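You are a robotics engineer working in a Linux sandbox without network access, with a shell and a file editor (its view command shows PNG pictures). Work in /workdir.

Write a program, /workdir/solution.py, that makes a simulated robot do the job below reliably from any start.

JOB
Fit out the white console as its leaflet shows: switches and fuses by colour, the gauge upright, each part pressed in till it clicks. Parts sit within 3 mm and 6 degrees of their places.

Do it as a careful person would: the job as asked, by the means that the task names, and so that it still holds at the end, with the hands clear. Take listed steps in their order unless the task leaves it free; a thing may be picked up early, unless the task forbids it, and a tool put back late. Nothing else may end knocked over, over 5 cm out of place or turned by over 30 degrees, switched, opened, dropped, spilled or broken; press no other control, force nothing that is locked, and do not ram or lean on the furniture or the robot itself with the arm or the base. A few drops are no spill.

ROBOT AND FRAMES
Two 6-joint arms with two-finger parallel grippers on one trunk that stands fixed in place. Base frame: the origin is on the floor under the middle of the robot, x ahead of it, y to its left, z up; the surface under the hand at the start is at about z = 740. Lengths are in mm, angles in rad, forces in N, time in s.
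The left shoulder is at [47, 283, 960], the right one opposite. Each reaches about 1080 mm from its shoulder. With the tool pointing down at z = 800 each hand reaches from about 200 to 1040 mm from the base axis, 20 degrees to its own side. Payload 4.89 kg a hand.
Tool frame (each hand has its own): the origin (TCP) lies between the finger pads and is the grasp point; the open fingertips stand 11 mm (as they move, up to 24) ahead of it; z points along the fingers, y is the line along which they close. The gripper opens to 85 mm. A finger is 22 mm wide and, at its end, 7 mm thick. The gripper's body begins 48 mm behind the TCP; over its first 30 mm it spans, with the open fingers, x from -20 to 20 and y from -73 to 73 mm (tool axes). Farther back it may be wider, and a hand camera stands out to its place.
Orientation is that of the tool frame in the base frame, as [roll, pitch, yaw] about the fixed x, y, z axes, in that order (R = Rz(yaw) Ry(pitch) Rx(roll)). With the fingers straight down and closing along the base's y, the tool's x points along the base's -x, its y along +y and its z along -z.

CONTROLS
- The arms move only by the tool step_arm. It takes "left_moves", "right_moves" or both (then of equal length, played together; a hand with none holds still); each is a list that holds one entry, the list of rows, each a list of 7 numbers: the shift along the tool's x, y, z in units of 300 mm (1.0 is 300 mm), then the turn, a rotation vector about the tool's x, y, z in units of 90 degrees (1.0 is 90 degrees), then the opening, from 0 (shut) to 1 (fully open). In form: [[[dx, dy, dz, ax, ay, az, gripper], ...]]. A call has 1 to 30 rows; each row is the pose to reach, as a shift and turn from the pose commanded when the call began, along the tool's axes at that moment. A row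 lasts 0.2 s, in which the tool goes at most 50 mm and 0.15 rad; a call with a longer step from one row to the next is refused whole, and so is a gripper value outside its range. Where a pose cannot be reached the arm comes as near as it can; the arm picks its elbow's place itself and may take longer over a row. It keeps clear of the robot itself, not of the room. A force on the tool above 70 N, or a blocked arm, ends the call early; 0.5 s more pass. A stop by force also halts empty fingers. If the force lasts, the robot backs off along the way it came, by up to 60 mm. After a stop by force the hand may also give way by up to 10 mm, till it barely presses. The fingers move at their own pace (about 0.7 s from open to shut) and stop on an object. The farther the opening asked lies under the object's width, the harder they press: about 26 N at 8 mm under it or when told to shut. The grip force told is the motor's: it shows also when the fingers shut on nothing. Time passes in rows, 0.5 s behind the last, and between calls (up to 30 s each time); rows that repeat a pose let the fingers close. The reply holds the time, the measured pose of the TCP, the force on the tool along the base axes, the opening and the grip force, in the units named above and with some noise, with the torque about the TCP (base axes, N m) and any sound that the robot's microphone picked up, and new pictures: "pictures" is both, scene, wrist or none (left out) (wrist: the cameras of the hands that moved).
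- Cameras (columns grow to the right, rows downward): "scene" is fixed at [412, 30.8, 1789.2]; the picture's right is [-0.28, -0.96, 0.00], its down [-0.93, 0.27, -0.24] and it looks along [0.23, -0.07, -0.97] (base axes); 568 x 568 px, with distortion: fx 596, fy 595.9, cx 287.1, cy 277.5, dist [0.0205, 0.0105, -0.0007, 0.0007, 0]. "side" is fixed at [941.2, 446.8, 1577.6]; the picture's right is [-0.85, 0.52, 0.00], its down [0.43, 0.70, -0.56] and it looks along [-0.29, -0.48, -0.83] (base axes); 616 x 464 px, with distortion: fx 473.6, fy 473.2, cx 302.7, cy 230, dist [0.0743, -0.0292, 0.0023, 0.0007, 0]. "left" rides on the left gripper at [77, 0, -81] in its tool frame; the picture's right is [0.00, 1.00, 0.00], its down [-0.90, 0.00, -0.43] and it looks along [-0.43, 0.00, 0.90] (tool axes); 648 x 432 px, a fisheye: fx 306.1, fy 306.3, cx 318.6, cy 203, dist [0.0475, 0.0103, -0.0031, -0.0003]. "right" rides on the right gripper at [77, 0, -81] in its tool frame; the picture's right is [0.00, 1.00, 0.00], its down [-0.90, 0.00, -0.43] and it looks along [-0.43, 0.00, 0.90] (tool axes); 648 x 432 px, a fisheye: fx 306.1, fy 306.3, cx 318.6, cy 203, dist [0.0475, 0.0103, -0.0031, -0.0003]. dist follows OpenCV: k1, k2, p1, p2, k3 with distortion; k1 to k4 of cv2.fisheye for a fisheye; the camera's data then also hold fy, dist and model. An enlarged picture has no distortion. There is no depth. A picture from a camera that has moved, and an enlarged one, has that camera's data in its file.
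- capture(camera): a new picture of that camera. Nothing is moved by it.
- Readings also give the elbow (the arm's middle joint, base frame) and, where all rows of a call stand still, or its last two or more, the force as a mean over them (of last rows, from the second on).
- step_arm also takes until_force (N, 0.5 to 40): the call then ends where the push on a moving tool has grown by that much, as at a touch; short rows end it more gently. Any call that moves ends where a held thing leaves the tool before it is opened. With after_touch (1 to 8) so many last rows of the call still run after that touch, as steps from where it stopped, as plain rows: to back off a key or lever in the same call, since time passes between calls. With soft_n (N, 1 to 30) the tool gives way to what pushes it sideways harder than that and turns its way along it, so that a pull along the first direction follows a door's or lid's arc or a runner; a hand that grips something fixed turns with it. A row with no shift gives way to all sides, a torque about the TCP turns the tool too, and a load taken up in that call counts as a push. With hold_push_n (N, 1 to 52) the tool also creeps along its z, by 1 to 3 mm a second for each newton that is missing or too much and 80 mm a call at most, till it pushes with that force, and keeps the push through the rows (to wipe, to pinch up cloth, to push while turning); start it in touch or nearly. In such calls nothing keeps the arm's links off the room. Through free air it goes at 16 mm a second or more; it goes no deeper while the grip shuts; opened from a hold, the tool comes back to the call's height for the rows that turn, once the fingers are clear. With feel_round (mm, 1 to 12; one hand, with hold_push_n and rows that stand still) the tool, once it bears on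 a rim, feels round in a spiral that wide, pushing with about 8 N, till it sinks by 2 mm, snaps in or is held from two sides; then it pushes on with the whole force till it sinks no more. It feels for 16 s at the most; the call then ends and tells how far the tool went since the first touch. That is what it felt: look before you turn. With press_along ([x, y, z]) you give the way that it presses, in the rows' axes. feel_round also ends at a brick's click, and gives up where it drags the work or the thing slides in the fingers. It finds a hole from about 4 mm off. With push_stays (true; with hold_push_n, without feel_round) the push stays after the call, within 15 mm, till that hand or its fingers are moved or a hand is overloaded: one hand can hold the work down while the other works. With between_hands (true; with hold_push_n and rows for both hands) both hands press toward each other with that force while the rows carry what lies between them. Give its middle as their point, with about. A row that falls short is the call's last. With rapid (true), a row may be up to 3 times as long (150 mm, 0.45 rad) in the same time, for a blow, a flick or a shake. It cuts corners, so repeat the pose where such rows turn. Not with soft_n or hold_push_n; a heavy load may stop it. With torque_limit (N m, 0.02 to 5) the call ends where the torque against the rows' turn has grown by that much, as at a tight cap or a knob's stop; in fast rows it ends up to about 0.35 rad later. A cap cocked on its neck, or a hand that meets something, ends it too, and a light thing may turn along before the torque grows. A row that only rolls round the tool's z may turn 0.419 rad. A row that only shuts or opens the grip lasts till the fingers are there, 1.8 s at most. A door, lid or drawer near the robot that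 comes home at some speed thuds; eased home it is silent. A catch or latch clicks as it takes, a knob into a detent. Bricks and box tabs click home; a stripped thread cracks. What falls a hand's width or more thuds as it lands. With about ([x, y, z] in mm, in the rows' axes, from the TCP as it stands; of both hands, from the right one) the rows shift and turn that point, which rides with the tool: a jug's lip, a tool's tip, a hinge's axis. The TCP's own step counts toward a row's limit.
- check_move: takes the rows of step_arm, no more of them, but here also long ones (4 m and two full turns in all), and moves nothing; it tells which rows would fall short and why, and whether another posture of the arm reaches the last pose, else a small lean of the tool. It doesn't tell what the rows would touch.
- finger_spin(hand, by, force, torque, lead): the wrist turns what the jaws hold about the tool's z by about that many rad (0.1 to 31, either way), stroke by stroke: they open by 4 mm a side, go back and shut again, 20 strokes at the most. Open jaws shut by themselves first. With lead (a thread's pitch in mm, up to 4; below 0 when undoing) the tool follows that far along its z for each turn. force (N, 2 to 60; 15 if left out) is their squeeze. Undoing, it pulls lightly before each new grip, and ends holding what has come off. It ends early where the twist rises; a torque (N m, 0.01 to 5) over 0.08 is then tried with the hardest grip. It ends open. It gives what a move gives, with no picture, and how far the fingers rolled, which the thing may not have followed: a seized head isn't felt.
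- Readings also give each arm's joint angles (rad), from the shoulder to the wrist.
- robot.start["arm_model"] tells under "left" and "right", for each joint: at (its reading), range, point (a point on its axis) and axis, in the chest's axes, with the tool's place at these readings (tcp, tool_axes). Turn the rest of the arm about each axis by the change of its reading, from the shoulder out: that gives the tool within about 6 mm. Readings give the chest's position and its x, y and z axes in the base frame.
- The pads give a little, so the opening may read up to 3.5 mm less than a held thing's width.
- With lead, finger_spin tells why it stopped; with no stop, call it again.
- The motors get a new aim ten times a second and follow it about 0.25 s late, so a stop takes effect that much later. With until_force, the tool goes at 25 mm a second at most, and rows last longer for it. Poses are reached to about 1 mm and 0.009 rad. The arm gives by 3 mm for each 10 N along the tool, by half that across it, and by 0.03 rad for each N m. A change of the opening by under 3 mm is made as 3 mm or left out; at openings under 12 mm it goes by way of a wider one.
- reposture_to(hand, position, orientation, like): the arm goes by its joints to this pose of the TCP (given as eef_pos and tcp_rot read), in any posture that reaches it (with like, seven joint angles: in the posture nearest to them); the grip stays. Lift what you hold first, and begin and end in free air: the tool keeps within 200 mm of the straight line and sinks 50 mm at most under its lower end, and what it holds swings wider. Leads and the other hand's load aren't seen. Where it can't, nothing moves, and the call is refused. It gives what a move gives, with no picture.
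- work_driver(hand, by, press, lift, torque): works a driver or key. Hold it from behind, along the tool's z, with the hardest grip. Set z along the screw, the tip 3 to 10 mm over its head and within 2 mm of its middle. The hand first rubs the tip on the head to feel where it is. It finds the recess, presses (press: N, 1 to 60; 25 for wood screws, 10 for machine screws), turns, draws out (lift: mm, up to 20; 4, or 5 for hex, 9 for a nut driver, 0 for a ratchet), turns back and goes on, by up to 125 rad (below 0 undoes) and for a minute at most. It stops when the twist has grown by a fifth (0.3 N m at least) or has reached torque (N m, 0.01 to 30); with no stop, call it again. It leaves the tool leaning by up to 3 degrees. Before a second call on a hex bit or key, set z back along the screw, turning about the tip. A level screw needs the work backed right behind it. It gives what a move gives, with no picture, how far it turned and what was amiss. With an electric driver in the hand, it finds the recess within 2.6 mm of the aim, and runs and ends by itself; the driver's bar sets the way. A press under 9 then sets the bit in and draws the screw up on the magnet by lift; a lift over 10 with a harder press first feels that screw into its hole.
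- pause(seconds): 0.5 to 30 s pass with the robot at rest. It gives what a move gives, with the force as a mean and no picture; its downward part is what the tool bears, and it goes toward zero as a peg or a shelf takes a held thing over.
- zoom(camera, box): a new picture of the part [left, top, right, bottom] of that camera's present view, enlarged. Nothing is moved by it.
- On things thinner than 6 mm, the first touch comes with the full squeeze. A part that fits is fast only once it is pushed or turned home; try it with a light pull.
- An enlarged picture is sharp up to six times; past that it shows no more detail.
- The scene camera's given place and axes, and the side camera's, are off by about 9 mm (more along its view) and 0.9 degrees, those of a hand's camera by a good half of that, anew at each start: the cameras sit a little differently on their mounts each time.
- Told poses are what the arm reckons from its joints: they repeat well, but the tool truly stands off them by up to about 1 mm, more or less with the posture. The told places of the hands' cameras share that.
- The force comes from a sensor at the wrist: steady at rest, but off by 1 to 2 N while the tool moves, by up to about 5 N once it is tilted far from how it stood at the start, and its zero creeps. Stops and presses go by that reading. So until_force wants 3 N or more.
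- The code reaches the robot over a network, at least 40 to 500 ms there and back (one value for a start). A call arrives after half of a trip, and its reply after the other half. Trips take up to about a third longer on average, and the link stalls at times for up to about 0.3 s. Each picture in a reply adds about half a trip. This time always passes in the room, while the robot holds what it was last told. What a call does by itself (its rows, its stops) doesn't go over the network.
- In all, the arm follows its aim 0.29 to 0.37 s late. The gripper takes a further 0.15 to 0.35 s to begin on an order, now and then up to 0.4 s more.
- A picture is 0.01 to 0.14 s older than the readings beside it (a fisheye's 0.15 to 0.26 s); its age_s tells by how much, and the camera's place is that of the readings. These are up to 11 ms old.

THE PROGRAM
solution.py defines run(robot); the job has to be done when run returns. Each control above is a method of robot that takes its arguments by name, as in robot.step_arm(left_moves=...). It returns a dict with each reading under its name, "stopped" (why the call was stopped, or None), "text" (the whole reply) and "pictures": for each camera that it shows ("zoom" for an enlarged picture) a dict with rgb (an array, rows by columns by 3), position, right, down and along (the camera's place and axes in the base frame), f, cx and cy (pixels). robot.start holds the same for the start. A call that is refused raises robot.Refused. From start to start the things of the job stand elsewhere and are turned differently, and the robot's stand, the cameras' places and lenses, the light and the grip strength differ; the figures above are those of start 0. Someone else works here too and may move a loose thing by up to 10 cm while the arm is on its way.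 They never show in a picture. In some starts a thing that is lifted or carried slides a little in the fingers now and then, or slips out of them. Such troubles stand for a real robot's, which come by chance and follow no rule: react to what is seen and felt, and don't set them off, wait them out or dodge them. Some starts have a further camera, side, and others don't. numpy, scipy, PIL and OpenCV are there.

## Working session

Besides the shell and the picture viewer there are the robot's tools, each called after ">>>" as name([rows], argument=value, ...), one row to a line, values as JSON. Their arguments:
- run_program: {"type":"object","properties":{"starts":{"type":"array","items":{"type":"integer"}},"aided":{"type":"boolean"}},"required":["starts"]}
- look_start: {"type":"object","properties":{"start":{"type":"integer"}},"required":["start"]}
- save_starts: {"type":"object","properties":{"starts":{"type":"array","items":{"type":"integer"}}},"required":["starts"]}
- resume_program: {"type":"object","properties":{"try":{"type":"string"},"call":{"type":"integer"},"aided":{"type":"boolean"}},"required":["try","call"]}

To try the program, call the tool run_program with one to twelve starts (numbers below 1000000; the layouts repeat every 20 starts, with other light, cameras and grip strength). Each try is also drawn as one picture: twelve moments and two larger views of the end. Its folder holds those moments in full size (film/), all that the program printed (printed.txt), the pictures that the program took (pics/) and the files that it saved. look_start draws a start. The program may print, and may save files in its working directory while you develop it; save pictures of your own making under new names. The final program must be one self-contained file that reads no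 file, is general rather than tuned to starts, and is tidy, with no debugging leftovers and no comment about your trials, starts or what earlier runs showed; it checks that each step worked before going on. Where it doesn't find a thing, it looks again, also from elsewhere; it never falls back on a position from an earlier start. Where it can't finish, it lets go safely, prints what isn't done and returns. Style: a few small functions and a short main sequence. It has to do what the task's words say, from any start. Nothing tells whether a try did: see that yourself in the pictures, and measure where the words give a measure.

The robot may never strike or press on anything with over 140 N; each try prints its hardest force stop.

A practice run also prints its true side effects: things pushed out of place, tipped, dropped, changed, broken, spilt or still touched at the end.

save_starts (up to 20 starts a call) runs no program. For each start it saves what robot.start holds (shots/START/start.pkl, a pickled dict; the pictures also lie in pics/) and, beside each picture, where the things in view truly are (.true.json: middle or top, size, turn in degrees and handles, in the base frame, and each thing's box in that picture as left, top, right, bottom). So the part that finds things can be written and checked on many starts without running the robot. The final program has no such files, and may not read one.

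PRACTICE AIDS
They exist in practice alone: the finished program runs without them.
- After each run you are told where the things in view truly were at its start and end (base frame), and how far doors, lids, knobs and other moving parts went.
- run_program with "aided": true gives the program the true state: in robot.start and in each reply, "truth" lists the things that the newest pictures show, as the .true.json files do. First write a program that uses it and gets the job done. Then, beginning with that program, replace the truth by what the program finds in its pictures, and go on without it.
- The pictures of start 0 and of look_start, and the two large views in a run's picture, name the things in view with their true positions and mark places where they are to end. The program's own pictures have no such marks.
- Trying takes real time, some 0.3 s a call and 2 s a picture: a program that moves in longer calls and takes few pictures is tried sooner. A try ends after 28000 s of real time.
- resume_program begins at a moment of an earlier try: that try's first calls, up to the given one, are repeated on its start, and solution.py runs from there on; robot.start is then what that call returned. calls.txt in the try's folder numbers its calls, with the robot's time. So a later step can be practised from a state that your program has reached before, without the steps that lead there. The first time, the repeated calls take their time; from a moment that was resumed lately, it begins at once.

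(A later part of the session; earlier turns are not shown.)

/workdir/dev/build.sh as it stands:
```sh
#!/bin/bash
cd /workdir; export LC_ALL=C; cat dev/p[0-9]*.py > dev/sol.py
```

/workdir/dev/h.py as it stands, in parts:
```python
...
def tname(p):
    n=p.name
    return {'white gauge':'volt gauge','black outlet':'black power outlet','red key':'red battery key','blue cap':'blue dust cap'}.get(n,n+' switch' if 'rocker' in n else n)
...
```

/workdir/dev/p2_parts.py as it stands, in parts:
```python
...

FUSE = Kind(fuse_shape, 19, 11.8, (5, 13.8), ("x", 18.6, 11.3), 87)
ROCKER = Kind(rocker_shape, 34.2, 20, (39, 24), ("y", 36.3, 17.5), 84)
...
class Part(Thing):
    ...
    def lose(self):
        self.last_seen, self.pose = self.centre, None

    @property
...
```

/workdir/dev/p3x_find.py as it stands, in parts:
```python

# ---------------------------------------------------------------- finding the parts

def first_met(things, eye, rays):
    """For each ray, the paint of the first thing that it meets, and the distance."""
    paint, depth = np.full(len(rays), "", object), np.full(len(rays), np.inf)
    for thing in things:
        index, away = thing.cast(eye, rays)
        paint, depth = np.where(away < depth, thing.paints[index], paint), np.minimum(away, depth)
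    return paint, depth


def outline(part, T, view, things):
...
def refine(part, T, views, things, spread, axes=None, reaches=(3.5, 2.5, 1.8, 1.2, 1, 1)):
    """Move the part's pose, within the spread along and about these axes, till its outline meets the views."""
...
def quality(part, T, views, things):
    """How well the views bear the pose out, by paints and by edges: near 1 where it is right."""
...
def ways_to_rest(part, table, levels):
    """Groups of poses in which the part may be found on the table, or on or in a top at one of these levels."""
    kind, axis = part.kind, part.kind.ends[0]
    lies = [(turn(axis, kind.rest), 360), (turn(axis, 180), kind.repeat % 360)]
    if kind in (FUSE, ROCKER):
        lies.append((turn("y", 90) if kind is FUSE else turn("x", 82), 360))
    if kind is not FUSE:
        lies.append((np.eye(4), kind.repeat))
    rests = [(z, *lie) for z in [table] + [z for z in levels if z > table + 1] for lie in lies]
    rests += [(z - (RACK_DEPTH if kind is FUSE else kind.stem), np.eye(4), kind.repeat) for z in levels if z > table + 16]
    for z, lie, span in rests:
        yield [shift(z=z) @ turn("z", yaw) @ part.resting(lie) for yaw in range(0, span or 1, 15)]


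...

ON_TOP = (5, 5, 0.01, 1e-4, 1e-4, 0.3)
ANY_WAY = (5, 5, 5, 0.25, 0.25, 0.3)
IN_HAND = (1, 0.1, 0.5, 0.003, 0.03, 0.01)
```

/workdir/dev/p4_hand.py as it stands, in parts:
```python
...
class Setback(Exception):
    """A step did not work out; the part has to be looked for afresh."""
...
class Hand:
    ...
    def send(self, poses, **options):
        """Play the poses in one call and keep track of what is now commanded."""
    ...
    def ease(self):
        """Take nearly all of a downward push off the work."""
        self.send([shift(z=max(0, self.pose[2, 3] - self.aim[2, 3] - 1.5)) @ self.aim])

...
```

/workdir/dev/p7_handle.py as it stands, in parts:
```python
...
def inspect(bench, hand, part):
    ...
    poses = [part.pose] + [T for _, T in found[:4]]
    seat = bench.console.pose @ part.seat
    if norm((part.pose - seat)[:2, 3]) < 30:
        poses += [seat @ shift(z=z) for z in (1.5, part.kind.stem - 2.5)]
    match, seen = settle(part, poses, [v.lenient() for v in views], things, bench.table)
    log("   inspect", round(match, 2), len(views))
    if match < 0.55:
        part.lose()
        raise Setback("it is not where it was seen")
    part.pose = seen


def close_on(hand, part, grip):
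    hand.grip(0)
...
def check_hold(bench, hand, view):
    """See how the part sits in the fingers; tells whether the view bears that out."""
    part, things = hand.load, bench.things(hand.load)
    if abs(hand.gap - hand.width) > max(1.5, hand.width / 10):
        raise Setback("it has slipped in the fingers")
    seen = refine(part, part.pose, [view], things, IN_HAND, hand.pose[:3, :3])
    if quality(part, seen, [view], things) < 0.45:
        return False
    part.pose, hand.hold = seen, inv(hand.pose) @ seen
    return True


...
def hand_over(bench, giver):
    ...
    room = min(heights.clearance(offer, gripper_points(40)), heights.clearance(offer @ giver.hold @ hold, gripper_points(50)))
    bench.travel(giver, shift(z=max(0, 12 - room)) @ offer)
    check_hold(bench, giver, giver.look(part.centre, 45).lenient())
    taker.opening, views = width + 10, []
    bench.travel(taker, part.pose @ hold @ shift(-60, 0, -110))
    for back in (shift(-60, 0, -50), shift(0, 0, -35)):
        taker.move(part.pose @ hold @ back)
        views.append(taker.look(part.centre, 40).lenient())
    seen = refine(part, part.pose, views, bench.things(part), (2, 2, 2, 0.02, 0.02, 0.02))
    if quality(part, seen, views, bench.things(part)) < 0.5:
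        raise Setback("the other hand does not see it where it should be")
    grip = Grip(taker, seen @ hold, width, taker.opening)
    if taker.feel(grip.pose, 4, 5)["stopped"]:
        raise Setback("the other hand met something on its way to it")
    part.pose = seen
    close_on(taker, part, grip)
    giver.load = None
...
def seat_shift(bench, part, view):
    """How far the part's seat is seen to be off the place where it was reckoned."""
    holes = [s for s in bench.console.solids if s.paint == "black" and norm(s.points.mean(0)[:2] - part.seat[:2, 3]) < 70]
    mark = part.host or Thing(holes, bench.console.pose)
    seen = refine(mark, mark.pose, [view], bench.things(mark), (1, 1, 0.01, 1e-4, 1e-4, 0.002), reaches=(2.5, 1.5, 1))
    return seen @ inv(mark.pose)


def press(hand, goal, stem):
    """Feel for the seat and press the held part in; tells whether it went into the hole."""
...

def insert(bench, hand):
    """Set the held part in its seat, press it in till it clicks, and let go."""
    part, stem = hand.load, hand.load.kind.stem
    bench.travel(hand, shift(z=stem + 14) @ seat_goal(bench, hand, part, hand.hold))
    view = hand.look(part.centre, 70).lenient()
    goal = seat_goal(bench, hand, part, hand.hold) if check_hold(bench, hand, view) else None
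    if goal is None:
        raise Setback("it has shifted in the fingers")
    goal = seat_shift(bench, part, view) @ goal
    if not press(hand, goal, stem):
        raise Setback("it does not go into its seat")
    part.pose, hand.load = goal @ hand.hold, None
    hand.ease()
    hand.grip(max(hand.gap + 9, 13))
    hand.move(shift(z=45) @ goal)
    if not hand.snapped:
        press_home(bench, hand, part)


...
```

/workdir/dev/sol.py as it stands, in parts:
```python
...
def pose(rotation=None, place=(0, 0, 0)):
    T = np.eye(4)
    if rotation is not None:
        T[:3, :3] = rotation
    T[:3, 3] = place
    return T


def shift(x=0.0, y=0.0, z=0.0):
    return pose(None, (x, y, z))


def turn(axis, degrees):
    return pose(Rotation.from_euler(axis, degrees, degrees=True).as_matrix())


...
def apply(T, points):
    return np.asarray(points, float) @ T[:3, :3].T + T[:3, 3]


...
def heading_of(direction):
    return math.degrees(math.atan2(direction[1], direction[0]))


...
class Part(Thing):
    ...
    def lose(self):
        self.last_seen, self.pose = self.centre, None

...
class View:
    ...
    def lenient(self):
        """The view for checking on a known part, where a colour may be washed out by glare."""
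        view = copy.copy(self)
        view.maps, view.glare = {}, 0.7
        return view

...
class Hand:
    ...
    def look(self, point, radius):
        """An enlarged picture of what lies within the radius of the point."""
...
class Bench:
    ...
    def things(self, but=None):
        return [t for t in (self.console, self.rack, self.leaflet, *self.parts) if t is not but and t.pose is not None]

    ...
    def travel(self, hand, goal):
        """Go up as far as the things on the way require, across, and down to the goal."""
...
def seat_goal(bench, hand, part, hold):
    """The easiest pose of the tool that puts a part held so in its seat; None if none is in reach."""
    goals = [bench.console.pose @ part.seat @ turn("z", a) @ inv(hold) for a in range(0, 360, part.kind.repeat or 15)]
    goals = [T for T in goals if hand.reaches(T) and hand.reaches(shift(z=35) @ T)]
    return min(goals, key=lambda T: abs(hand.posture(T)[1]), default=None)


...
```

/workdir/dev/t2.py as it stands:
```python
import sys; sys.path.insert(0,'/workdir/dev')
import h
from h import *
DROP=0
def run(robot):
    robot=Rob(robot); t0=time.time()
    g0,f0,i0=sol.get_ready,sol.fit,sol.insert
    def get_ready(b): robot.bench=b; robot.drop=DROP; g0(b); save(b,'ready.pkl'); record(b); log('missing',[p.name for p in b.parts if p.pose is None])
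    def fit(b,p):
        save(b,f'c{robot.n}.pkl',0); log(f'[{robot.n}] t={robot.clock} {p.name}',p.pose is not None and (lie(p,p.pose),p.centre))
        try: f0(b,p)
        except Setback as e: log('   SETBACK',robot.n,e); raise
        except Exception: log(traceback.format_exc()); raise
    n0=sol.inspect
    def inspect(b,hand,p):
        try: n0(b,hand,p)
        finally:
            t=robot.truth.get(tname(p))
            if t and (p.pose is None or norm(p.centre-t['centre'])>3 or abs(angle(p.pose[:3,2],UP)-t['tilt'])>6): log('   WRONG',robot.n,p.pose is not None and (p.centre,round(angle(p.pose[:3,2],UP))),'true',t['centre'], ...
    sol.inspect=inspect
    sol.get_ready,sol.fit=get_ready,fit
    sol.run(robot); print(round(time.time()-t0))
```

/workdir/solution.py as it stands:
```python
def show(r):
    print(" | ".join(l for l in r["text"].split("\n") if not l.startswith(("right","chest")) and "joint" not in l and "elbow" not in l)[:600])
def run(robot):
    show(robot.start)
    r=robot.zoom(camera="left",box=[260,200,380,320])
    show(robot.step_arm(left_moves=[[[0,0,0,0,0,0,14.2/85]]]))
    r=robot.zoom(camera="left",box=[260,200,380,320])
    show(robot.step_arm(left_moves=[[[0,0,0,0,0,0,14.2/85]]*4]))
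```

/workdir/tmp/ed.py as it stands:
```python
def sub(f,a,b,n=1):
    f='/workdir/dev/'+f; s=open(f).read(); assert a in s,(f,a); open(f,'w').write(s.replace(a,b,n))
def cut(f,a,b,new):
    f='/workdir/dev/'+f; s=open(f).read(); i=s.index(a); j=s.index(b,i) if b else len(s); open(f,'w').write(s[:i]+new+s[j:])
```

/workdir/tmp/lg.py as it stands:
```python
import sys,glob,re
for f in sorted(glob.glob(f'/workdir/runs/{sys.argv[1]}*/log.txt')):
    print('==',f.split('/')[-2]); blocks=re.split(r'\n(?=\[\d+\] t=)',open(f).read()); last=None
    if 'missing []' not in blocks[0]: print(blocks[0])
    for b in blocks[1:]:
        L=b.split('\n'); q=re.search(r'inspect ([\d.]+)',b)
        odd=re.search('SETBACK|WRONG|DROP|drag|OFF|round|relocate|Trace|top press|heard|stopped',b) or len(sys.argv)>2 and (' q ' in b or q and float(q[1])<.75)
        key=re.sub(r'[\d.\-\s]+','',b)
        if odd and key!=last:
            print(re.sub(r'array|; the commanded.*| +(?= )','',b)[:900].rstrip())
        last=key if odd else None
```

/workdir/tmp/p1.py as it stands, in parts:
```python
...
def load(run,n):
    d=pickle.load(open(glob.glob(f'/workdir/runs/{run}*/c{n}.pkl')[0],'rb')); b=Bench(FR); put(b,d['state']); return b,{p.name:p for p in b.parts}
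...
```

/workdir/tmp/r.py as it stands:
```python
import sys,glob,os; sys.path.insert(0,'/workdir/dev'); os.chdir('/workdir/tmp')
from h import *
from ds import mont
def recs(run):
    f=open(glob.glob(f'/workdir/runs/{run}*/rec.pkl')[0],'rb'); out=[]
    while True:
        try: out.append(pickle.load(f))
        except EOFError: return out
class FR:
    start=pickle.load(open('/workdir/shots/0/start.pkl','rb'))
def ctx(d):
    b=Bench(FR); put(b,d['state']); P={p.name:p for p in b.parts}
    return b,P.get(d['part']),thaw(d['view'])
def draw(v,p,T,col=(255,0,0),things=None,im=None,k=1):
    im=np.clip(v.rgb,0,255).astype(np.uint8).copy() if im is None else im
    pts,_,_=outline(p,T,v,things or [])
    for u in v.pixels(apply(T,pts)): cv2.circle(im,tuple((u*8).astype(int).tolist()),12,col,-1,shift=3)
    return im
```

```bash
cd /workdir/tmp && cat > e.py <<'E'
from ed import *
sub('p2_parts.py','(5, 13.8)','(5, 14.3)')
sub('p4_hand.py','''        """Take nearly all of a downward push off the work."""
        self.send([shift(z=max(0, self.pose[2, 3] - self.aim[2, 3] - 1.5)) @ self.aim])''','''        """Take a downward push off the work."""
        self.send([shift(z=max(0, self.pose[2, 3] - self.aim[2, 3] + 0.5)) @ self.aim])''')
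sub('p3x_find.py','''    lies = [(turn(axis, kind.rest), 360), (turn(axis, 180), kind.repeat % 360)]
''','''    lies = [(np.eye(4), kind.repeat), (turn(axis, kind.rest), 360), (turn(axis, 180), kind.repeat % 360)]
''')
sub('p3x_find.py','''    if kind is not FUSE:
        lies.append((np.eye(4), kind.repeat))
''','')
sub('p3x_find.py','''

ON_TOP = (5, 5, 0.01, 1e-4, 1e-4, 0.3)
ANY_WAY = (5, 5, 5, 0.25, 0.25, 0.3)
IN_HAND = (1, 0.1, 0.5, 0.003, 0.03, 0.01)
''','')
sub('p3x_find.py','''finding the parts

''','''finding the parts

# How far a pose may be off: along x, y and z, and about them.
ON_TOP = (5, 5, 0.01, 1e-4, 1e-4, 0.3)
ANY_WAY = (5, 5, 5, 0.25, 0.25, 0.3)
IN_HAND = (0.6, 0.1, 1.5, 0.003, 0.03, 0.01)
ON_OFFER = (2, 2, 2, 0.02, 0.02, 0.02)
IN_SEAT = (1, 1, 0.01, 1e-4, 1e-4, 0.002)


''')
sub('p7_handle.py','(2, 2, 2, 0.02, 0.02, 0.02)','ON_OFFER')
sub('p7_handle.py','(1, 1, 0.01, 1e-4, 1e-4, 0.002)','IN_SEAT')
sub('p7_handle.py','''    seen = refine(part, part.pose, [view], things, IN_HAND, hand.pose[:3, :3])
    if quality(part, seen, [view], things) < 0.45:''','''    seen = refine(part, part.pose, [view], things, IN_HAND, turn("z", heading_of(hand.pose[:3, 1]) - 90)[:3, :3])
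    if quality(part, seen, [view], things) < 0.3:''')
sub('p7_handle.py','''        raise Setback("it is not where it was seen")
    part.pose = seen
''','''        raise Setback("it is not where it was seen")
    if norm(apply(seen, part.middle) - point) > 12:
        part.balks = 0
    part.pose = seen
''')
sub('p2_parts.py','''        self.last_seen, self.pose = self.centre, None
''','''        self.last_seen, self.pose, self.balks = self.centre, None, 0
''')
E
python e.py && ../dev/build.sh && cat q1.py
```

```text
from r import *
rng=np.random.default_rng(0)
for run in sys.argv[1:]:
  for d in recs(run):
    if d['fn'] in('take','check_hold') and not 209<d['n']<290:
        b,p,v=ctx(d); v=v.lenient(); th=b.things(p); ax=v.tool[:3,:3]
        def go(T):
            T2=refine(p,T,[v],th,ON_TOP) if d['fn']=='take' else refine(p,T,[v],th,IN_HAND,ax)
            return round(float(quality(p,T2,[v],th)),2),round(float(norm(apply(T2,p.middle)-p.centre)),1)
        c=p.centre
        print(d['n'],d['fn'][:4],p.name[:14].ljust(14),go(p.pose),'x2.5',go(shift(*ax[:,0]*2.5)@p.pose),'x7',go(shift(*ax[:,0]*-7)@p.pose),'z3',go(shift(*ax[:,2]*3)@p.pose) if d['fn']!='take' else go(shift(*ax[:,1]*40)@p.pose),'r15',go(about(c,spin(ax[:,1 if d['fn']!='take' else 2]*.26))@p.pose))
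```

```bash
cd /workdir/tmp && cat > a2.py <<'E'
from r import *
for run in sys.argv[1:]:
  out=[]
  for d in recs(run):
    if d['fn']=='insert' and d['load']:
        b,p,v=ctx(d); v=v.lenient(); th=b.things(p); ax=turn("z", heading_of(v.tool[:3, 1]) - 90)[:3, :3]
        t=d['truth'].get(tname(p))
        if not t: continue
        row=[]
        for sp in ((1, 0.1, 0.5, 0.003, 0.03, 0.01),IN_HAND,(0.5, 0.1, 2.5, 0.003, 0.03, 0.01)):
            T=refine(p,p.pose,[v],th,sp,ax)
            e=(apply(T,p.middle)-t['centre'])@ax
            row+=[e[0],e[2],quality(p,T,[v],th)]
        e=(p.centre-t['centre'])@ax
        out.append([e[0],e[2]]+row)
        if max(abs(np.array(row)[[0,3,6]]))>1.2 or abs(e[2])>1.5 or row[5]<.55: print(run,d['n'],p.name.ljust(16),np.array(out[-1]))
  print(run,'rms',np.sqrt((np.array(out)**2).mean(0)))
E
python a2.py 013_start35 013_start31 013_start32 013_start34 013_start38 013_start23
```

```text
013_start35 100 yellow fuse      [0.22 0.34 0.15 0.33 0.42 0.19 0.23 0.41 0.21 0.16 0.41]
013_start35 435 green rocker     [-0.25  3.99 -1.77  3.29  0.7  -0.45 -0.24  0.9  -0.26 -0.55  0.89]
013_start35 581 white gauge      [ 0.23  3.2  -2.16  2.33  0.79 -0.04 -0.14  0.79  0.21 -0.47  0.78]
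013_start35 rms [0.3  1.32 0.76 1.07 0.83 0.27 0.55 0.84 0.27 0.64 0.84]
013_start31 132 blue fuse        [-1.43 -0.2  -1.48 -0.23  0.8  -1.41 -0.32  0.8  -1.41 -0.33  0.8 ]
013_start31 167 yellow fuse      [-1.03  0.5  -0.67  0.5   0.46 -0.87  0.69  0.44 -0.93  0.77  0.44]
013_start31 214 yellow fuse      [-0.54  0.4  -0.37  0.36  0.47 -0.43  0.38  0.46 -0.46  0.41  0.46]
013_start31 475 red key          [1.53 0.36 1.18 0.41 0.91 1.25 0.4  0.92 1.33 0.23 0.92]
013_start31 rms [0.87 0.73 0.8  0.74 0.82 0.78 0.75 0.82 0.8  0.75 0.82]
013_start32 214 yellow fuse      [ 0.41  0.11  0.27  0.05  0.42  0.42 -0.14  0.42  0.43 -0.17  0.42]
013_start32 262 yellow fuse      [0.35 0.31 0.45 0.26 0.42 0.45 0.26 0.42 0.42 0.28 0.42]
013_start32 281 yellow fuse      [0.24 0.81 0.69 0.79 0.45 0.48 0.98 0.44 0.4  1.08 0.44]
013_start32 rms [0.61 0.39 0.61 0.37 0.81 0.64 0.45 0.81 0.64 0.48 0.81]
013_start34 rms [0.33 0.58 0.33 0.59 0.82 0.33 0.65 0.82 0.33 0.65 0.82]
013_start38 123 green fuse       [-1.02  0.9  -1.35  0.77  0.69 -0.98  0.33  0.68 -0.94  0.26  0.68]
013_start38 216 yellow fuse      [1.16 1.3  1.05 1.21 0.68 1.17 0.87 0.7  1.2  0.78 0.7 ]
013_start38 rms [0.5  0.71 0.53 0.67 0.85 0.45 0.59 0.85 0.46 0.59 0.85]
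013_start23 287 white rocker     [-0.51  1.56 -0.57  1.2   0.79 -0.36  0.89  0.8  -0.35  0.87  0.8 ]
013_start23 rms [0.32 0.73 0.42 0.6  0.83 0.33 0.56 0.83 0.33 0.61 0.83]
```

```bash
cd /workdir/tmp && cat > e.py <<'E'
from ed import *
cut('p7_handle.py','def insert(bench, hand):','    if not press(hand','''def aim_at_seat(bench, hand):
    goal = seat_goal(bench, hand, hand.load, hand.hold)
    if goal is None:
        raise Setback("its seat is out of reach as it is held")
    return goal


def insert(bench, hand):
    """Set the held part in its seat, press it in till it clicks, and let go."""
    part, stem = hand.load, hand.load.kind.stem
    bench.travel(hand, shift(z=stem + 14) @ aim_at_seat(bench, hand))
    view = hand.look(part.centre, 70).lenient()
    if not check_hold(bench, hand, view):
        raise Setback("it has shifted in the fingers")
    goal = seat_shift(bench, part, view) @ aim_at_seat(bench, hand)
''')
sub('p7_handle.py','''    if quality(part, seen, [view], things) < 0.45:
        part.lose()''','''    if quality(part, seen, [view], things) < 0.4:
        part.lose()''')
E
python e.py && ../dev/build.sh && cd .. && sed 's/^DROP=0$/DROP=0.06/' dev/t2.py > solution.py && head -5 solution.py
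```

```text
import sys; sys.path.insert(0,'/workdir/dev')
import h
from h import *
DROP=0.06
def run(robot):
```

>>> run_program(starts=[42,44,45,46,47,48], aided=true)

```text
start 42: the program ran to its end; ended at 1638 s after 723 calls; force stops 0; side effects: none; picture: runs/017_start42/film.png
truly, at the start (base frame, mm): green rocker switch middle [628.0, 115.0, 752.0], turned 148.0 degrees; white rocker switch middle [528.0, 128.0, 752.0], turned -172.0 degrees; red rocker switch middle [624.0, 221.0, 752.0], turned 179.0 degrees; blue rocker switch middle [465.0, 142.0, 752.0], turned -79.0 degrees; yellow rocker switch middle [566.0, 324.0, 752.0], turned 12.0 degrees; red fuse middle [842.0, 204.0, 742.0], turned 172.0 degrees; purple fuse middle [765.0, 101.0, 742.0], turned -179.0 degrees; blue fuse middle [803.0, 201.0, 742.0], turned 17.0 degrees; yellow fuse middle [570.0, 202.0, 742.0], turned 40.0 degrees; green fuse middle [764.0, 155.0, 742.0], turned -20.0 degrees; volt gauge middle [644.0, -295.0, 755.0], turned -122.0 degrees; black power outlet middle [567.0, -462.0, 756.0], turned -107.0 degrees; blue dust cap middle [416.0, -361.0, 750.0], turned -32.0 degrees; orange horn button middle [710.0, -299.0, 757.0], turned -39.0 degrees; grey battery switch middle [790.0, -430.0, 763.0], turned -100.0 degrees; red battery key middle [453.0, -163.0, 748.0], turned 4.0 degrees
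truly, at the end (base frame, mm): green rocker switch middle [584.0, 34.0, 777.0], turned -90.0 degrees; white rocker switch middle [584.0, -3.0, 777.0], turned -90.0 degrees; red rocker switch middle [584.0, -40.0, 779.0], turned -90.0 degrees; blue rocker switch middle [584.0, -77.0, 777.0], turned -89.0 degrees; yellow rocker switch middle [584.0, -114.0, 777.0], turned 90.0 degrees; red fuse middle [639.0, 34.0, 779.0], turned 90.0 degrees; purple fuse middle [639.0, -3.0, 779.0], turned -90.0 degrees; blue fuse middle [639.0, -40.0, 779.0], turned 90.0 degrees; yellow fuse middle [639.0, -77.0, 779.0], turned 90.0 degrees; green fuse middle [581.0, -40.0, 759.0], turned 89.0 degrees; volt gauge middle [687.0, 24.0, 776.0], turned -90.0 degrees; black power outlet middle [687.0, -41.0, 776.0], turned -75.0 degrees; blue dust cap middle [687.0, -41.0, 794.0], turned 2.0 degrees; orange horn button middle [687.0, -106.0, 778.0], turned -27.0 degrees; grey battery switch middle [623.0, -167.0, 782.0], turned -70.0 degrees; red battery key middle [623.0, -167.0, 810.0], turned 90.0 degrees
green fuse: it has slipped out of the fingers
purple fuse: it has slipped out of the fingers
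green fuse: it is not where it was seen
green fuse: it is not where it was seen
green fuse: it is not where it was seen
green fuse: it is not where it was seen
green fuse: it is not where it was seen
green fuse: it is not where it was seen
green fuse: it is not where it was seen
green fuse: it is not where it was seen
red rocker: it does not click
red rocker: it does not click
red rocker: it does not click
red rocker: it does not click
red rocker: it does not click
red rocker: it does not click
red rocker: it does not click
red rocker: it does not click
red rocker: it does not click
Not done: green fuse, red rocker
1175

start 44: the program ran to its end; ended at 1058 s after 484 calls; force stops 0; side effects: none; picture: runs/017_start44/film.png
truly, at the start (base frame, mm): green rocker switch middle [656.0, 224.0, 757.0], turned -60.0 degrees; white rocker switch middle [523.0, 204.0, 757.0], turned -129.0 degrees; red rocker switch middle [674.0, 329.0, 752.0], turned 137.0 degrees; blue rocker switch middle [545.0, 263.0, 752.0], turned -85.0 degrees; yellow rocker switch middle [440.0, 240.0, 752.0], turned 26.0 degrees; red fuse middle [799.0, 358.0, 742.0], turned -92.0 degrees; purple fuse middle [812.0, 227.0, 742.0], turned -113.0 degrees; blue fuse middle [842.0, 278.0, 742.0], turned 173.0 degrees; yellow fuse middle [619.0, 379.0, 742.0], turned -75.0 degrees; green fuse middle [724.0, 277.0, 742.0], turned 84.0 degrees; volt gauge middle [746.0, -227.0, 755.0], turned 121.0 degrees; black power outlet middle [682.0, -195.0, 756.0], turned 166.0 degrees; blue dust cap middle [551.0, -136.0, 750.0], turned 35.0 degrees; orange horn button middle [455.0, -3.0, 757.0], turned -8.0 degrees; grey battery switch middle [715.0, -345.0, 763.0],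 turned -168.0 degrees; red battery key middle [416.0, -183.0, 748.0], turned 167.0 degrees
truly, at the end (base frame, mm): green rocker switch middle [634.0, 134.0, 777.0], turned -90.0 degrees; white rocker switch middle [634.0, 97.0, 777.0], turned 90.0 degrees; red rocker switch middle [634.0, 60.0, 777.0], turned -90.0 degrees; blue rocker switch middle [634.0, 23.0, 777.0], turned -90.0 degrees; yellow rocker switch middle [634.0, -14.0, 777.0], turned -90.0 degrees; red fuse middle [689.0, 133.0, 779.0], turned 90.0 degrees; purple fuse middle [689.0, 96.0, 779.0], turned 90.0 degrees; blue fuse middle [689.0, 60.0, 779.0], turned 90.0 degrees; yellow fuse middle [689.0, 22.0, 779.0], turned 90.0 degrees; green fuse middle [689.0, -14.0, 779.0], turned 90.0 degrees; volt gauge middle [737.0, 124.0, 776.0], turned -90.0 degrees; black power outlet middle [737.0, 59.0, 776.0], turned -178.0 degrees; blue dust cap middle [737.0, 59.0, 794.0], turned 50.0 degrees; orange horn button middle [737.0, -6.0, 778.0], turned -29.0 degrees; grey battery switch middle [673.0, -68.0, 782.0], turned -154.0 degrees; red battery key middle [673.0, -68.0, 810.0], turned 90.0 degrees
All parts are fitted.
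774

start 45: the program ran to its end; ended at 1587 s after 714 calls; force stops 0; side effects: none; picture: runs/017_start45/film.png
truly, at the start (base frame, mm): green rocker switch middle [724.0, 227.0, 757.0], turned -92.0 degrees; white rocker switch middle [543.0, 146.0, 752.0], turned -77.0 degrees; red rocker switch middle [694.0, 301.0, 752.0], turned 60.0 degrees; blue rocker switch middle [593.0, 326.0, 752.0], turned -103.0 degrees; yellow rocker switch middle [596.0, 419.0, 752.0], turned 59.0 degrees; red fuse middle [892.0, 215.0, 742.0], turned 98.0 degrees; purple fuse middle [851.0, 201.0, 742.0], turned 54.0 degrees; blue fuse middle [750.0, 308.0, 742.0], turned -89.0 degrees; yellow fuse middle [869.0, 299.0, 742.0], turned 146.0 degrees; green fuse middle [838.0, 245.0, 746.0], turned 138.0 degrees; volt gauge middle [807.0, -165.0, 755.0], turned -4.0 degrees; black power outlet middle [528.0, 43.0, 756.0], turned 109.0 degrees; blue dust cap middle [737.0, -183.0, 750.0], turned 146.0 degrees; orange horn button middle [465.0, -219.0, 757.0], turned 178.0 degrees; grey battery switch middle [727.0, -378.0, 763.0], turned 18.0 degrees; red battery key middle [471.0, -136.0, 748.0], turned 141.0 degrees
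truly, at the end (base frame, mm): green rocker switch middle [684.0, 134.0, 777.0], turned -90.0 degrees; white rocker switch middle [684.0, 97.0, 777.0], turned -90.0 degrees; red rocker switch middle [684.0, 60.0, 777.0], turned -90.0 degrees; blue rocker switch middle [684.0, 23.0, 777.0], turned -90.0 degrees; yellow rocker switch middle [684.0, -14.0, 777.0], turned 90.0 degrees; red fuse middle [739.0, 134.0, 779.0], turned 90.0 degrees; purple fuse middle [739.0, 97.0, 779.0], turned 90.0 degrees; blue fuse middle [739.0, 60.0, 779.0], turned 90.0 degrees; yellow fuse middle [739.0, 23.0, 779.0], turned 90.0 degrees; green fuse middle [739.0, -14.0, 786.0], turned 90.0 degrees; volt gauge middle [787.0, 125.0, 776.0], turned -90.0 degrees; black power outlet middle [787.0, 60.0, 776.0], turned 123.0 degrees; blue dust cap middle [787.0, 60.0, 794.0], turned 163.0 degrees; orange horn button middle [787.0, -5.0, 778.0], turned 176.0 degrees; grey battery switch middle [723.0, -67.0, 782.0], turned -87.0 degrees; red battery key middle [723.0, -67.0, 810.0], turned 90.0 degrees
red fuse: it has slipped out of the fingers
red fuse: it is not where it was seen
green fuse: it does not click
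green fuse: the fingers have no room round it
green fuse: the fingers have no room round it
green fuse: the fingers have no room round it
green fuse: the fingers have no room round it
green fuse: the fingers have no room round it
green fuse: the fingers have no room round it
green fuse: the fingers have no room round it
green rocker: it is not where it was seen
red rocker: it has slipped out of the fingers
yellow rocker: it has slipped out of the fingers
white gauge: it has slipped out of the fingers
grey battery switch: it has slipped out of the fingers
grey battery switch: it is not where it was seen
Not done: green fuse
1089

start 46: the program ran to its end; ended at 1627 s after 646 calls; force stops 0; side effects: none; picture: runs/017_start46/film.png
truly, at the start (base frame, mm): green rocker switch middle [650.0, 163.0, 752.0], turned 33.0 degrees; white rocker switch middle [442.0, 132.0, 752.0], turned 153.0 degrees; red rocker switch middle [604.0, 261.0, 752.0], turned 149.0 degrees; blue rocker switch middle [576.0, 194.0, 757.0], turned -112.0 degrees; yellow rocker switch middle [503.0, 315.0, 752.0], turned -39.0 degrees; red fuse middle [748.0, 363.0, 742.0], turned 30.0 degrees; purple fuse middle [792.0, 115.0, 742.0], turned 68.0 degrees; blue fuse middle [728.0, 273.0, 742.0], turned 70.0 degrees; yellow fuse middle [841.0, 341.0, 742.0], turned 80.0 degrees; green fuse middle [774.0, 195.0, 742.0], turned -74.0 degrees; volt gauge middle [763.0, -214.0, 755.0], turned 15.0 degrees; black power outlet middle [429.0, -195.0, 756.0], turned 133.0 degrees; blue dust cap middle [776.0, -146.0, 750.0], turned 118.0 degrees; orange horn button middle [527.0, -280.0, 757.0], turned -88.0 degrees; grey battery switch middle [826.0, -285.0,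 763.0], turned -27.0 degrees; red battery key middle [438.0, -53.0, 748.0], turned 39.0 degrees
truly, at the end (base frame, mm): green rocker switch middle [583.0, 83.0, 777.0], turned 90.0 degrees; white rocker switch middle [583.0, 46.0, 777.0], turned -90.0 degrees; red rocker switch middle [583.0, 9.0, 777.0], turned -90.0 degrees; blue rocker switch middle [583.0, -28.0, 777.0], turned 90.0 degrees; yellow rocker switch middle [583.0, -65.0, 777.0], turned -90.0 degrees; red fuse middle [638.0, 83.0, 779.0], turned 90.0 degrees; purple fuse middle [638.0, 46.0, 779.0], turned 90.0 degrees; blue fuse middle [638.0, 9.0, 779.0], turned -90.0 degrees; yellow fuse middle [638.0, -27.0, 779.0], turned 90.0 degrees; green fuse middle [638.0, -65.0, 779.0], turned 90.0 degrees; volt gauge middle [686.0, 74.0, 776.0], turned -90.0 degrees; black power outlet middle [686.0, 9.0, 776.0], turned 140.0 degrees; blue dust cap middle [686.0, 9.0, 794.0], turned 145.0 degrees; orange horn button middle [686.0, -56.0, 778.0], turned -71.0 degrees; grey battery switch middle [622.0, -118.0, 782.0], turned -12.0 degrees; red battery key middle [622.0, -118.0, 810.0], turned 90.0 degrees
green fuse: the fingers stopped at 0.0 mm instead of 5.0 mm
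left hand: stopped in row 3 (left hand): the held thing left the tool; the commanded pose is now the measured one
green rocker: it has slipped out of the fingers
white rocker: the fingers met something on the way down
yellow rocker: it has slipped out of the fingers
green rocker: it is not where it was seen
white gauge: it has slipped out of the fingers
grey battery switch: it has slipped out of the fingers
All parts are fitted.
1108

start 47: the program ran to its end; ended at 1138 s after 544 calls; force stops 0; side effects: none; picture: runs/017_start47/film.png
truly, at the start (base frame, mm): green rocker switch middle [647.0, 267.0, 752.0], turned 2.0 degrees; white rocker switch middle [533.0, 283.0, 752.0], turned 158.0 degrees; red rocker switch middle [607.0, 369.0, 757.0], turned -105.0 degrees; blue rocker switch middle [462.0, 303.0, 752.0], turned -40.0 degrees; yellow rocker switch middle [611.0, 433.0, 752.0], turned -74.0 degrees; red fuse middle [598.0, 309.0, 742.0], turned -164.0 degrees; purple fuse middle [768.0, 156.0, 742.0], turned 151.0 degrees; blue fuse middle [669.0, 375.0, 742.0], turned 147.0 degrees; yellow fuse middle [916.0, 430.0, 742.0], turned -4.0 degrees; green fuse middle [769.0, 261.0, 742.0], turned -58.0 degrees; volt gauge middle [719.0, -186.0, 755.0], turned 101.0 degrees; black power outlet middle [464.0, 64.0, 756.0], turned 135.0 degrees; blue dust cap middle [546.0, -107.0, 750.0], turned -78.0 degrees; orange horn button middle [637.0, -118.0, 757.0], turned -106.0 degrees; grey battery switch middle [748.0, -265.0, 763.0], turned 166.0 degrees; red battery key middle [654.0, -296.0, 748.0], turned 108.0 degrees
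truly, at the end (base frame, mm): green rocker switch middle [584.0, 184.0, 777.0], turned -90.0 degrees; white rocker switch middle [584.0, 147.0, 777.0], turned -90.0 degrees; red rocker switch middle [584.0, 110.0, 777.0], turned 90.0 degrees; blue rocker switch middle [584.0, 73.0, 777.0], turned -90.0 degrees; yellow rocker switch middle [584.0, 36.0, 777.0], turned -90.0 degrees; red fuse middle [639.0, 184.0, 779.0], turned 90.0 degrees; purple fuse middle [639.0, 147.0, 779.0], turned 90.0 degrees; blue fuse middle [639.0, 110.0, 779.0], turned 90.0 degrees; yellow fuse middle [639.0, 73.0, 779.0], turned 90.0 degrees; green fuse middle [639.0, 36.0, 779.0], turned 90.0 degrees; volt gauge middle [687.0, 175.0, 776.0], turned -90.0 degrees; black power outlet middle [687.0, 110.0, 776.0], turned 144.0 degrees; blue dust cap middle [687.0, 110.0, 794.0], turned -63.0 degrees; orange horn button middle [687.0, 45.0, 778.0], turned -88.0 degrees; grey battery switch middle [624.0, -17.0, 782.0], turned -168.0 degrees; red battery key middle [624.0, -17.0, 810.0], turned 90.0 degrees
yellow fuse: it has slipped out of the fingers
All parts are fitted.
821

start 48: the program ran to its end; ended at 1123 s after 505 calls; force stops 0; side effects: none; picture: runs/017_start48/film.png
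truly, at the start (base frame, mm): green rocker switch middle [676.0, 175.0, 752.0], turned 106.0 degrees; white rocker switch middle [507.0, 60.0, 757.0], turned -117.0 degrees; red rocker switch middle [683.0, 247.0, 752.0], turned -26.0 degrees; blue rocker switch middle [516.0, 200.0, 752.0], turned 16.0 degrees; yellow rocker switch middle [496.0, 300.0, 752.0], turned -76.0 degrees; red fuse middle [572.0, 295.0, 742.0], turned -90.0 degrees; purple fuse middle [801.0, 170.0, 742.0], turned -60.0 degrees; blue fuse middle [910.0, 234.0, 742.0], turned 73.0 degrees; yellow fuse middle [829.0, 256.0, 742.0], turned 151.0 degrees; green fuse middle [760.0, 215.0, 762.0], turned -90.0 degrees; volt gauge middle [858.0, -296.0, 755.0], turned 37.0 degrees; black power outlet middle [837.0, -26.0, 756.0], turned 115.0 degrees; blue dust cap middle [820.0, -198.0, 750.0], turned 87.0 degrees; orange horn button middle [652.0, -233.0, 757.0], turned -48.0 degrees; grey battery switch middle [758.0, -293.0, 763.0], turned 92.0 degrees; red battery key middle [488.0, -88.0, 748.0], turned -131.0 degrees
truly, at the end (base frame, mm): green rocker switch middle [634.0, 84.0, 777.0], turned -90.0 degrees; white rocker switch middle [634.0, 47.0, 777.0], turned -90.0 degrees; red rocker switch middle [634.0, 10.0, 777.0], turned -90.0 degrees; blue rocker switch middle [634.0, -27.0, 777.0], turned -90.0 degrees; yellow rocker switch middle [634.0, -64.0, 777.0], turned 90.0 degrees; red fuse middle [689.0, 84.0, 779.0], turned 90.0 degrees; purple fuse middle [689.0, 48.0, 779.0], turned 91.0 degrees; blue fuse middle [910.0, 234.0, 742.0], turned 73.0 degrees; yellow fuse middle [689.0, -27.0, 779.0], turned 90.0 degrees; green fuse middle [689.0, -63.0, 779.0], turned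 -89.0 degrees; volt gauge middle [737.0, 76.0, 776.0], turned -90.0 degrees; black power outlet middle [737.0, 11.0, 776.0], turned 133.0 degrees; blue dust cap middle [737.0, 11.0, 794.0], turned 103.0 degrees; orange horn button middle [737.0, -54.0, 778.0], turned -32.0 degrees; grey battery switch middle [673.0, -117.0, 782.0], turned 109.0 degrees; red battery key middle [673.0, -117.0, 810.0], turned 90.0 degrees
yellow rocker: it has slipped out of the fingers
Not done: blue fuse
780
```

```bash
cd /workdir && python tmp/lg.py 017_start48; grep -n -A3 "blue fuse" runs/017_start48/log.txt | head -60; python tmp/lg.py 017_start45
```

```text
== 017_start48
[111] t=250.3 blue fuse ('lying', ([909.44, 233.48, 742.25]))
 inspect 0.97 2
 drag lying [('left', ([ 0., -0., -1.]), ([-22.5 , 38.97, 0. ]))]
[151] t=343.2 green fuse ('upright', ([759.19, 214.42, 769.58]))
 inspect 0.93 2
 OFF insert tool xyz [ 0.2 -0.98 0.07] tilt 4.8
 first stop [ 0.12 -0.64 10.08] [-0.4 1. 1.5]
 press [ 0.72 -0.14 0.18] [-4.2 4.5 24.7] True
[169] t=382.3 blue fuse ('lying', ([888.27, 272.35, 742.25]))
 inspect 0.97 2
 drag lying [('left', ([ 0., -0., -1.]), ([-38.97, 22.5 , 0. ]))]
[345] t=774.4 yellow rocker ('lying', ([496.13, 300.37, 752.02]))
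 inspect 0.94 2
 DROP yellow rocker [495.7, 251.5, 827.3]
 SETBACK 356 it has slipped out of the fingers
13:[111] t=250.3 blue fuse ('lying', array([909.44, 233.48, 742.25]))
14-   inspect 0.97 2
15-   drag lying [('left', array([ 0., -0., -1.]), array([-22.5 ,  38.97,   0.  ]))]
16-[121] t=278.3 yellow fuse ('lying', array([828.72, 255.67, 742.25]))
--
26:[169] t=382.3 blue fuse ('lying', array([888.27, 272.35, 742.25]))
27-   inspect 0.97 2
28-   drag lying [('left', array([ 0., -0., -1.]), array([-38.97,  22.5 ,   0.  ]))]
29:[177] t=400.8 blue fuse ('lying', array([871.67, 255.32, 742.25]))
30-   inspect 0.97 2
31-   drag lying [('left', array([ 0., -0., -1.]), array([-38.97,  22.5 ,   0.  ]))]
32:[185] t=417.9 blue fuse ('lying', array([871.25, 256.28, 742.25]))
33-   inspect 0.97 2
34-   drag lying [('left', array([ 0., -0., -1.]), array([-38.97,  22.5 ,   0.  ]))]
35:[194] t=436.4 blue fuse ('lying', array([871.65, 256.08, 742.25]))
36-   inspect 0.96 2
37-   drag lying [('left', array([ 0., -0., -1.]), array([-38.97,  22.5 ,   0.  ]))]
38:[202] t=453.5 blue fuse ('lying', array([871.85, 255.88, 742.26]))
39-   inspect 0.97 2
40-   drag lying [('left', array([ 0., -0., -1.]), array([-38.97,  22.5 ,   0.  ]))]
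41:[211] t=472.1 blue fuse ('lying', array([871.25, 255.78, 742.25]))
42-   inspect 0.96 2
43-   drag lying [('left', array([ 0., -0., -1.]), array([-38.97,  22.5 ,   0.  ]))]
44:[219] t=488.9 blue fuse ('lying', array([871.15, 255.98, 742.25]))
45-   inspect 0.97 2
46-   drag lying [('left', array([ 0., -0., -1.]), array([-38.97,  22.5 ,   0.  ]))]
47:[228] t=507.1 blue fuse ('lying', array([871.65, 255.68, 742.25]))
48-   inspect 0.96 2
49-   drag lying [('left', array([ 0., -0., -1.]), array([-38.97,  22.5 ,   0.  ]))]
50-[237] t=525.8 green rocker ('lying', array([677.21, 174.  , 752.02]))
== 017_start45
[45] t=98.9 red fuse ('lying', ([892.31, 214.85, 742.35]))
 inspect 0.98 2
 DROP red fuse [585.3, 45.1, 824.8]
 SETBACK 55 it has slipped out of the fingers
[59] t=146.3 purple fuse ('lying', ([851.3 , 201. , 742.35]))
 inspect 0.97 2
 drag lying [('left', ([ 0., 0., -1.]), ([38.97, 22.5 , 0. ]))]
[67] t=167.8 blue fuse ('lying', ([750.77, 307.42, 742.35]))
 inspect 0.98 2
 relocate lying left 19.0 6.8 [ 0. 0. -1.]
[111] t=261.5 green fuse ('lying', ([839.02, 244.86, 742.35]))
 inspect 0.93 2
 drag lying [('left', ([ 0., 0., -1.]), ([31.82, 31.82, 0. ]))]
[123] t=290.7 red fuse ('lying', ([589.39, 26.42, 746.91]))
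 inspect 0.01 2
 WRONG 127 False true [669.0, 74.0, 782.0] 87 43.0
 SETBACK 127 it is not where it was seen
[162] t=370.0 blue fuse ('lying', ([478.69, -35.96, 742.15]))
 inspect 0.97 2
 OFF insert tool xyz [0.53 0.7 0.59] tilt 2.8
 first stop [-0.25 -0.43 8.01] [ 1.1 -0.2 -0.3]
 press [ 0.75 -0.43 -0.49] [-5.5 2.1 23.2] True
[192] t=429.4 green fuse ('lying', ([870.96, 276.01, 746.18]))
 inspect 0.74 2
 WRONG 196 (([849.2 , 251.36, 742.47]), 7) true [849.0, 251.0, 749.0] 180 128.0
 OFF insert tool xyz [-0.36 0.08 -7.3 ] tilt 175.8
 [202] q check_hold green fuse 0.47 [-0.17 -0. 0.64 -0. -0. -0. ]
 first stop [-0.04 -0.03 4.2 ] [0. 1.2 0.8]
 press [ 0.06 -0.53 1.7 ] [-6.4 3.7 28.6] False
 [206] 465.9 stopped in row 3 (left hand): it sank and bears again, or is held from two sides
 round [-2.34 0.27 -0.7 ] stopped in row 3 (left hand): it sank and bears again, or is held from two sides
 press [-2.34 0.17 -0.9 ] [-4.6 3. 23. ] False
 top press 7.869120039705535 False [-1. 1.3 2.5]
 SETBACK 214 it does not click
[256] t=562.4 green fuse ('upright', ([739.16, -14.37, 777.93]))
 inspect 0.76 2
 WRONG 260 (([739.92, -13.4 , 773.19]), 20) true [738.0, -14.0, 786.0] 180 90.0
 SETBACK 260 the fingers have no room round it
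[265] t=580.5 green fuse ('upset', ([739.92, -13.4 , 773.19]))
 inspect 0.81 2
 WRONG 270 (([739.79, -13.9 , 773.19]), 20) true [738.0, -14.0, 786.0] 180 90.0
 SETBACK 270 the fingers have no room round it
[319] t=706.8 green rocker ('upright', ([724.63, 226.7 , 757.3 ]))
 inspect 0.37 2
 WRONG 323 False true [666.0, 236.0, 757.0] 0 -91.0
 SETBACK 323 it is not where it was seen
[359] t=798.2 red rocker ('lying', ([693.67, 300.89, 752.12]))
 inspect 0.97 2
 DROP red rocker [478.2, 160.5, 803.7]
 SETBACK 371 it has slipped out of the fingers
[405] t=906.8 yellow rocker ('lying', ([596.26, 418.2 , 752.12]))
 inspect 0.94 2
 DROP yellow rocker [677.2, -15.6, 844.0]
 SETBACK 432 it has slipped out of the fingers
[488] t=1083.5 yellow rocker ('upset', ([552.04, 15.73, 760.41]))
 inspect 0.9 2
 relocate upset left 35.2 5.0 [ 0.34 -0.22 -0.91]
[503] t=1122.6 yellow rocker ('lying', ([479.58, 203.48, 755.96]))
 inspect 0.93 2
 OFF insert tool xyz [-0.67 -0.19 3.69] tilt -0.4
 [529] q check_hold yellow rocker 0.97 [-0.05 0.03 -2.62 -0. -0.01 -0. ]
 first stop [0.14 0.56 2.29] [1.2 0.1 0.7]
 press [-0.06 0.36 0.99] [-6.6 4.5 28.9] True
[535] t=1198.1 white gauge ('upright', ([ 807.01, -164.31, 755.8 ]))
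 inspect 0.85 2
 relocate upright right 37.5 6.5 [ 0. 0. -1.]
 [546] 1229.4 stopped in row 16 (right hand): the held thing left the tool
 SETBACK 546 it has slipped out of the fingers
[602] t=1351.8 grey battery switch ('upright', ([ 727.65, -377.91, 763.75]))
 inspect 0.9 2
 [613] 1377.6 stopped in row 8 (right hand): the held thing left the tool
 SETBACK 613 it has slipped out of the fingers
[617] t=1385.2 grey battery switch ('upright', ([ 725.43, -192.45, 783.29]))
 inspect 0.0 2
 WRONG 621 False true [781.0, -401.0, 763.0] 73 81.0
 SETBACK 621 it is not where it was seen
[625] t=1399.5 grey battery switch False
 inspect 0.74 2
 WRONG 635 (([ 780.51, -400.59, 764.1 ]), 80) true [781.0, -401.0, 763.0] 73 81.0
 OFF hand_over tool xyz [-2.42 -0.4 1.6 ] tilt -6.9
 [644] q check_hold grey battery switch 0.4 [ 0.01 -0.28 -0.28 -0.01 -0. -0. ]
 [649] q hand_over grey battery switch 0.76 [-0.38 -1.31 2.15 -0.06 0. -0. ]
 first stop [-0.2 -0.49 17.74] [ 1. 0.1 -1.7]
 press [ 0.1 0.21 -0.06] [-5.2 4.3 22.5] True
[663] t=1477.4 red key ('lying', ([ 470.42, -135.28, 748.61]))
 inspect 0.99 2
 OFF hand_over tool xyz [ 0.13 0.53 -0.11] tilt -2.6
 OFF insert tool xyz [ 1.4 -0.01 5.8 ] tilt 0.8
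 [687] q check_hold red key 0.85 [ 1.54 -0.01 -5.37 -0. -0.02 0. ]
 first stop [ 0.08 -0.02 1.35] [0.6 0.1 1.6]
 press [-0.22 -0.12 -0.05] [-4.3 3.6 24.7] True
```

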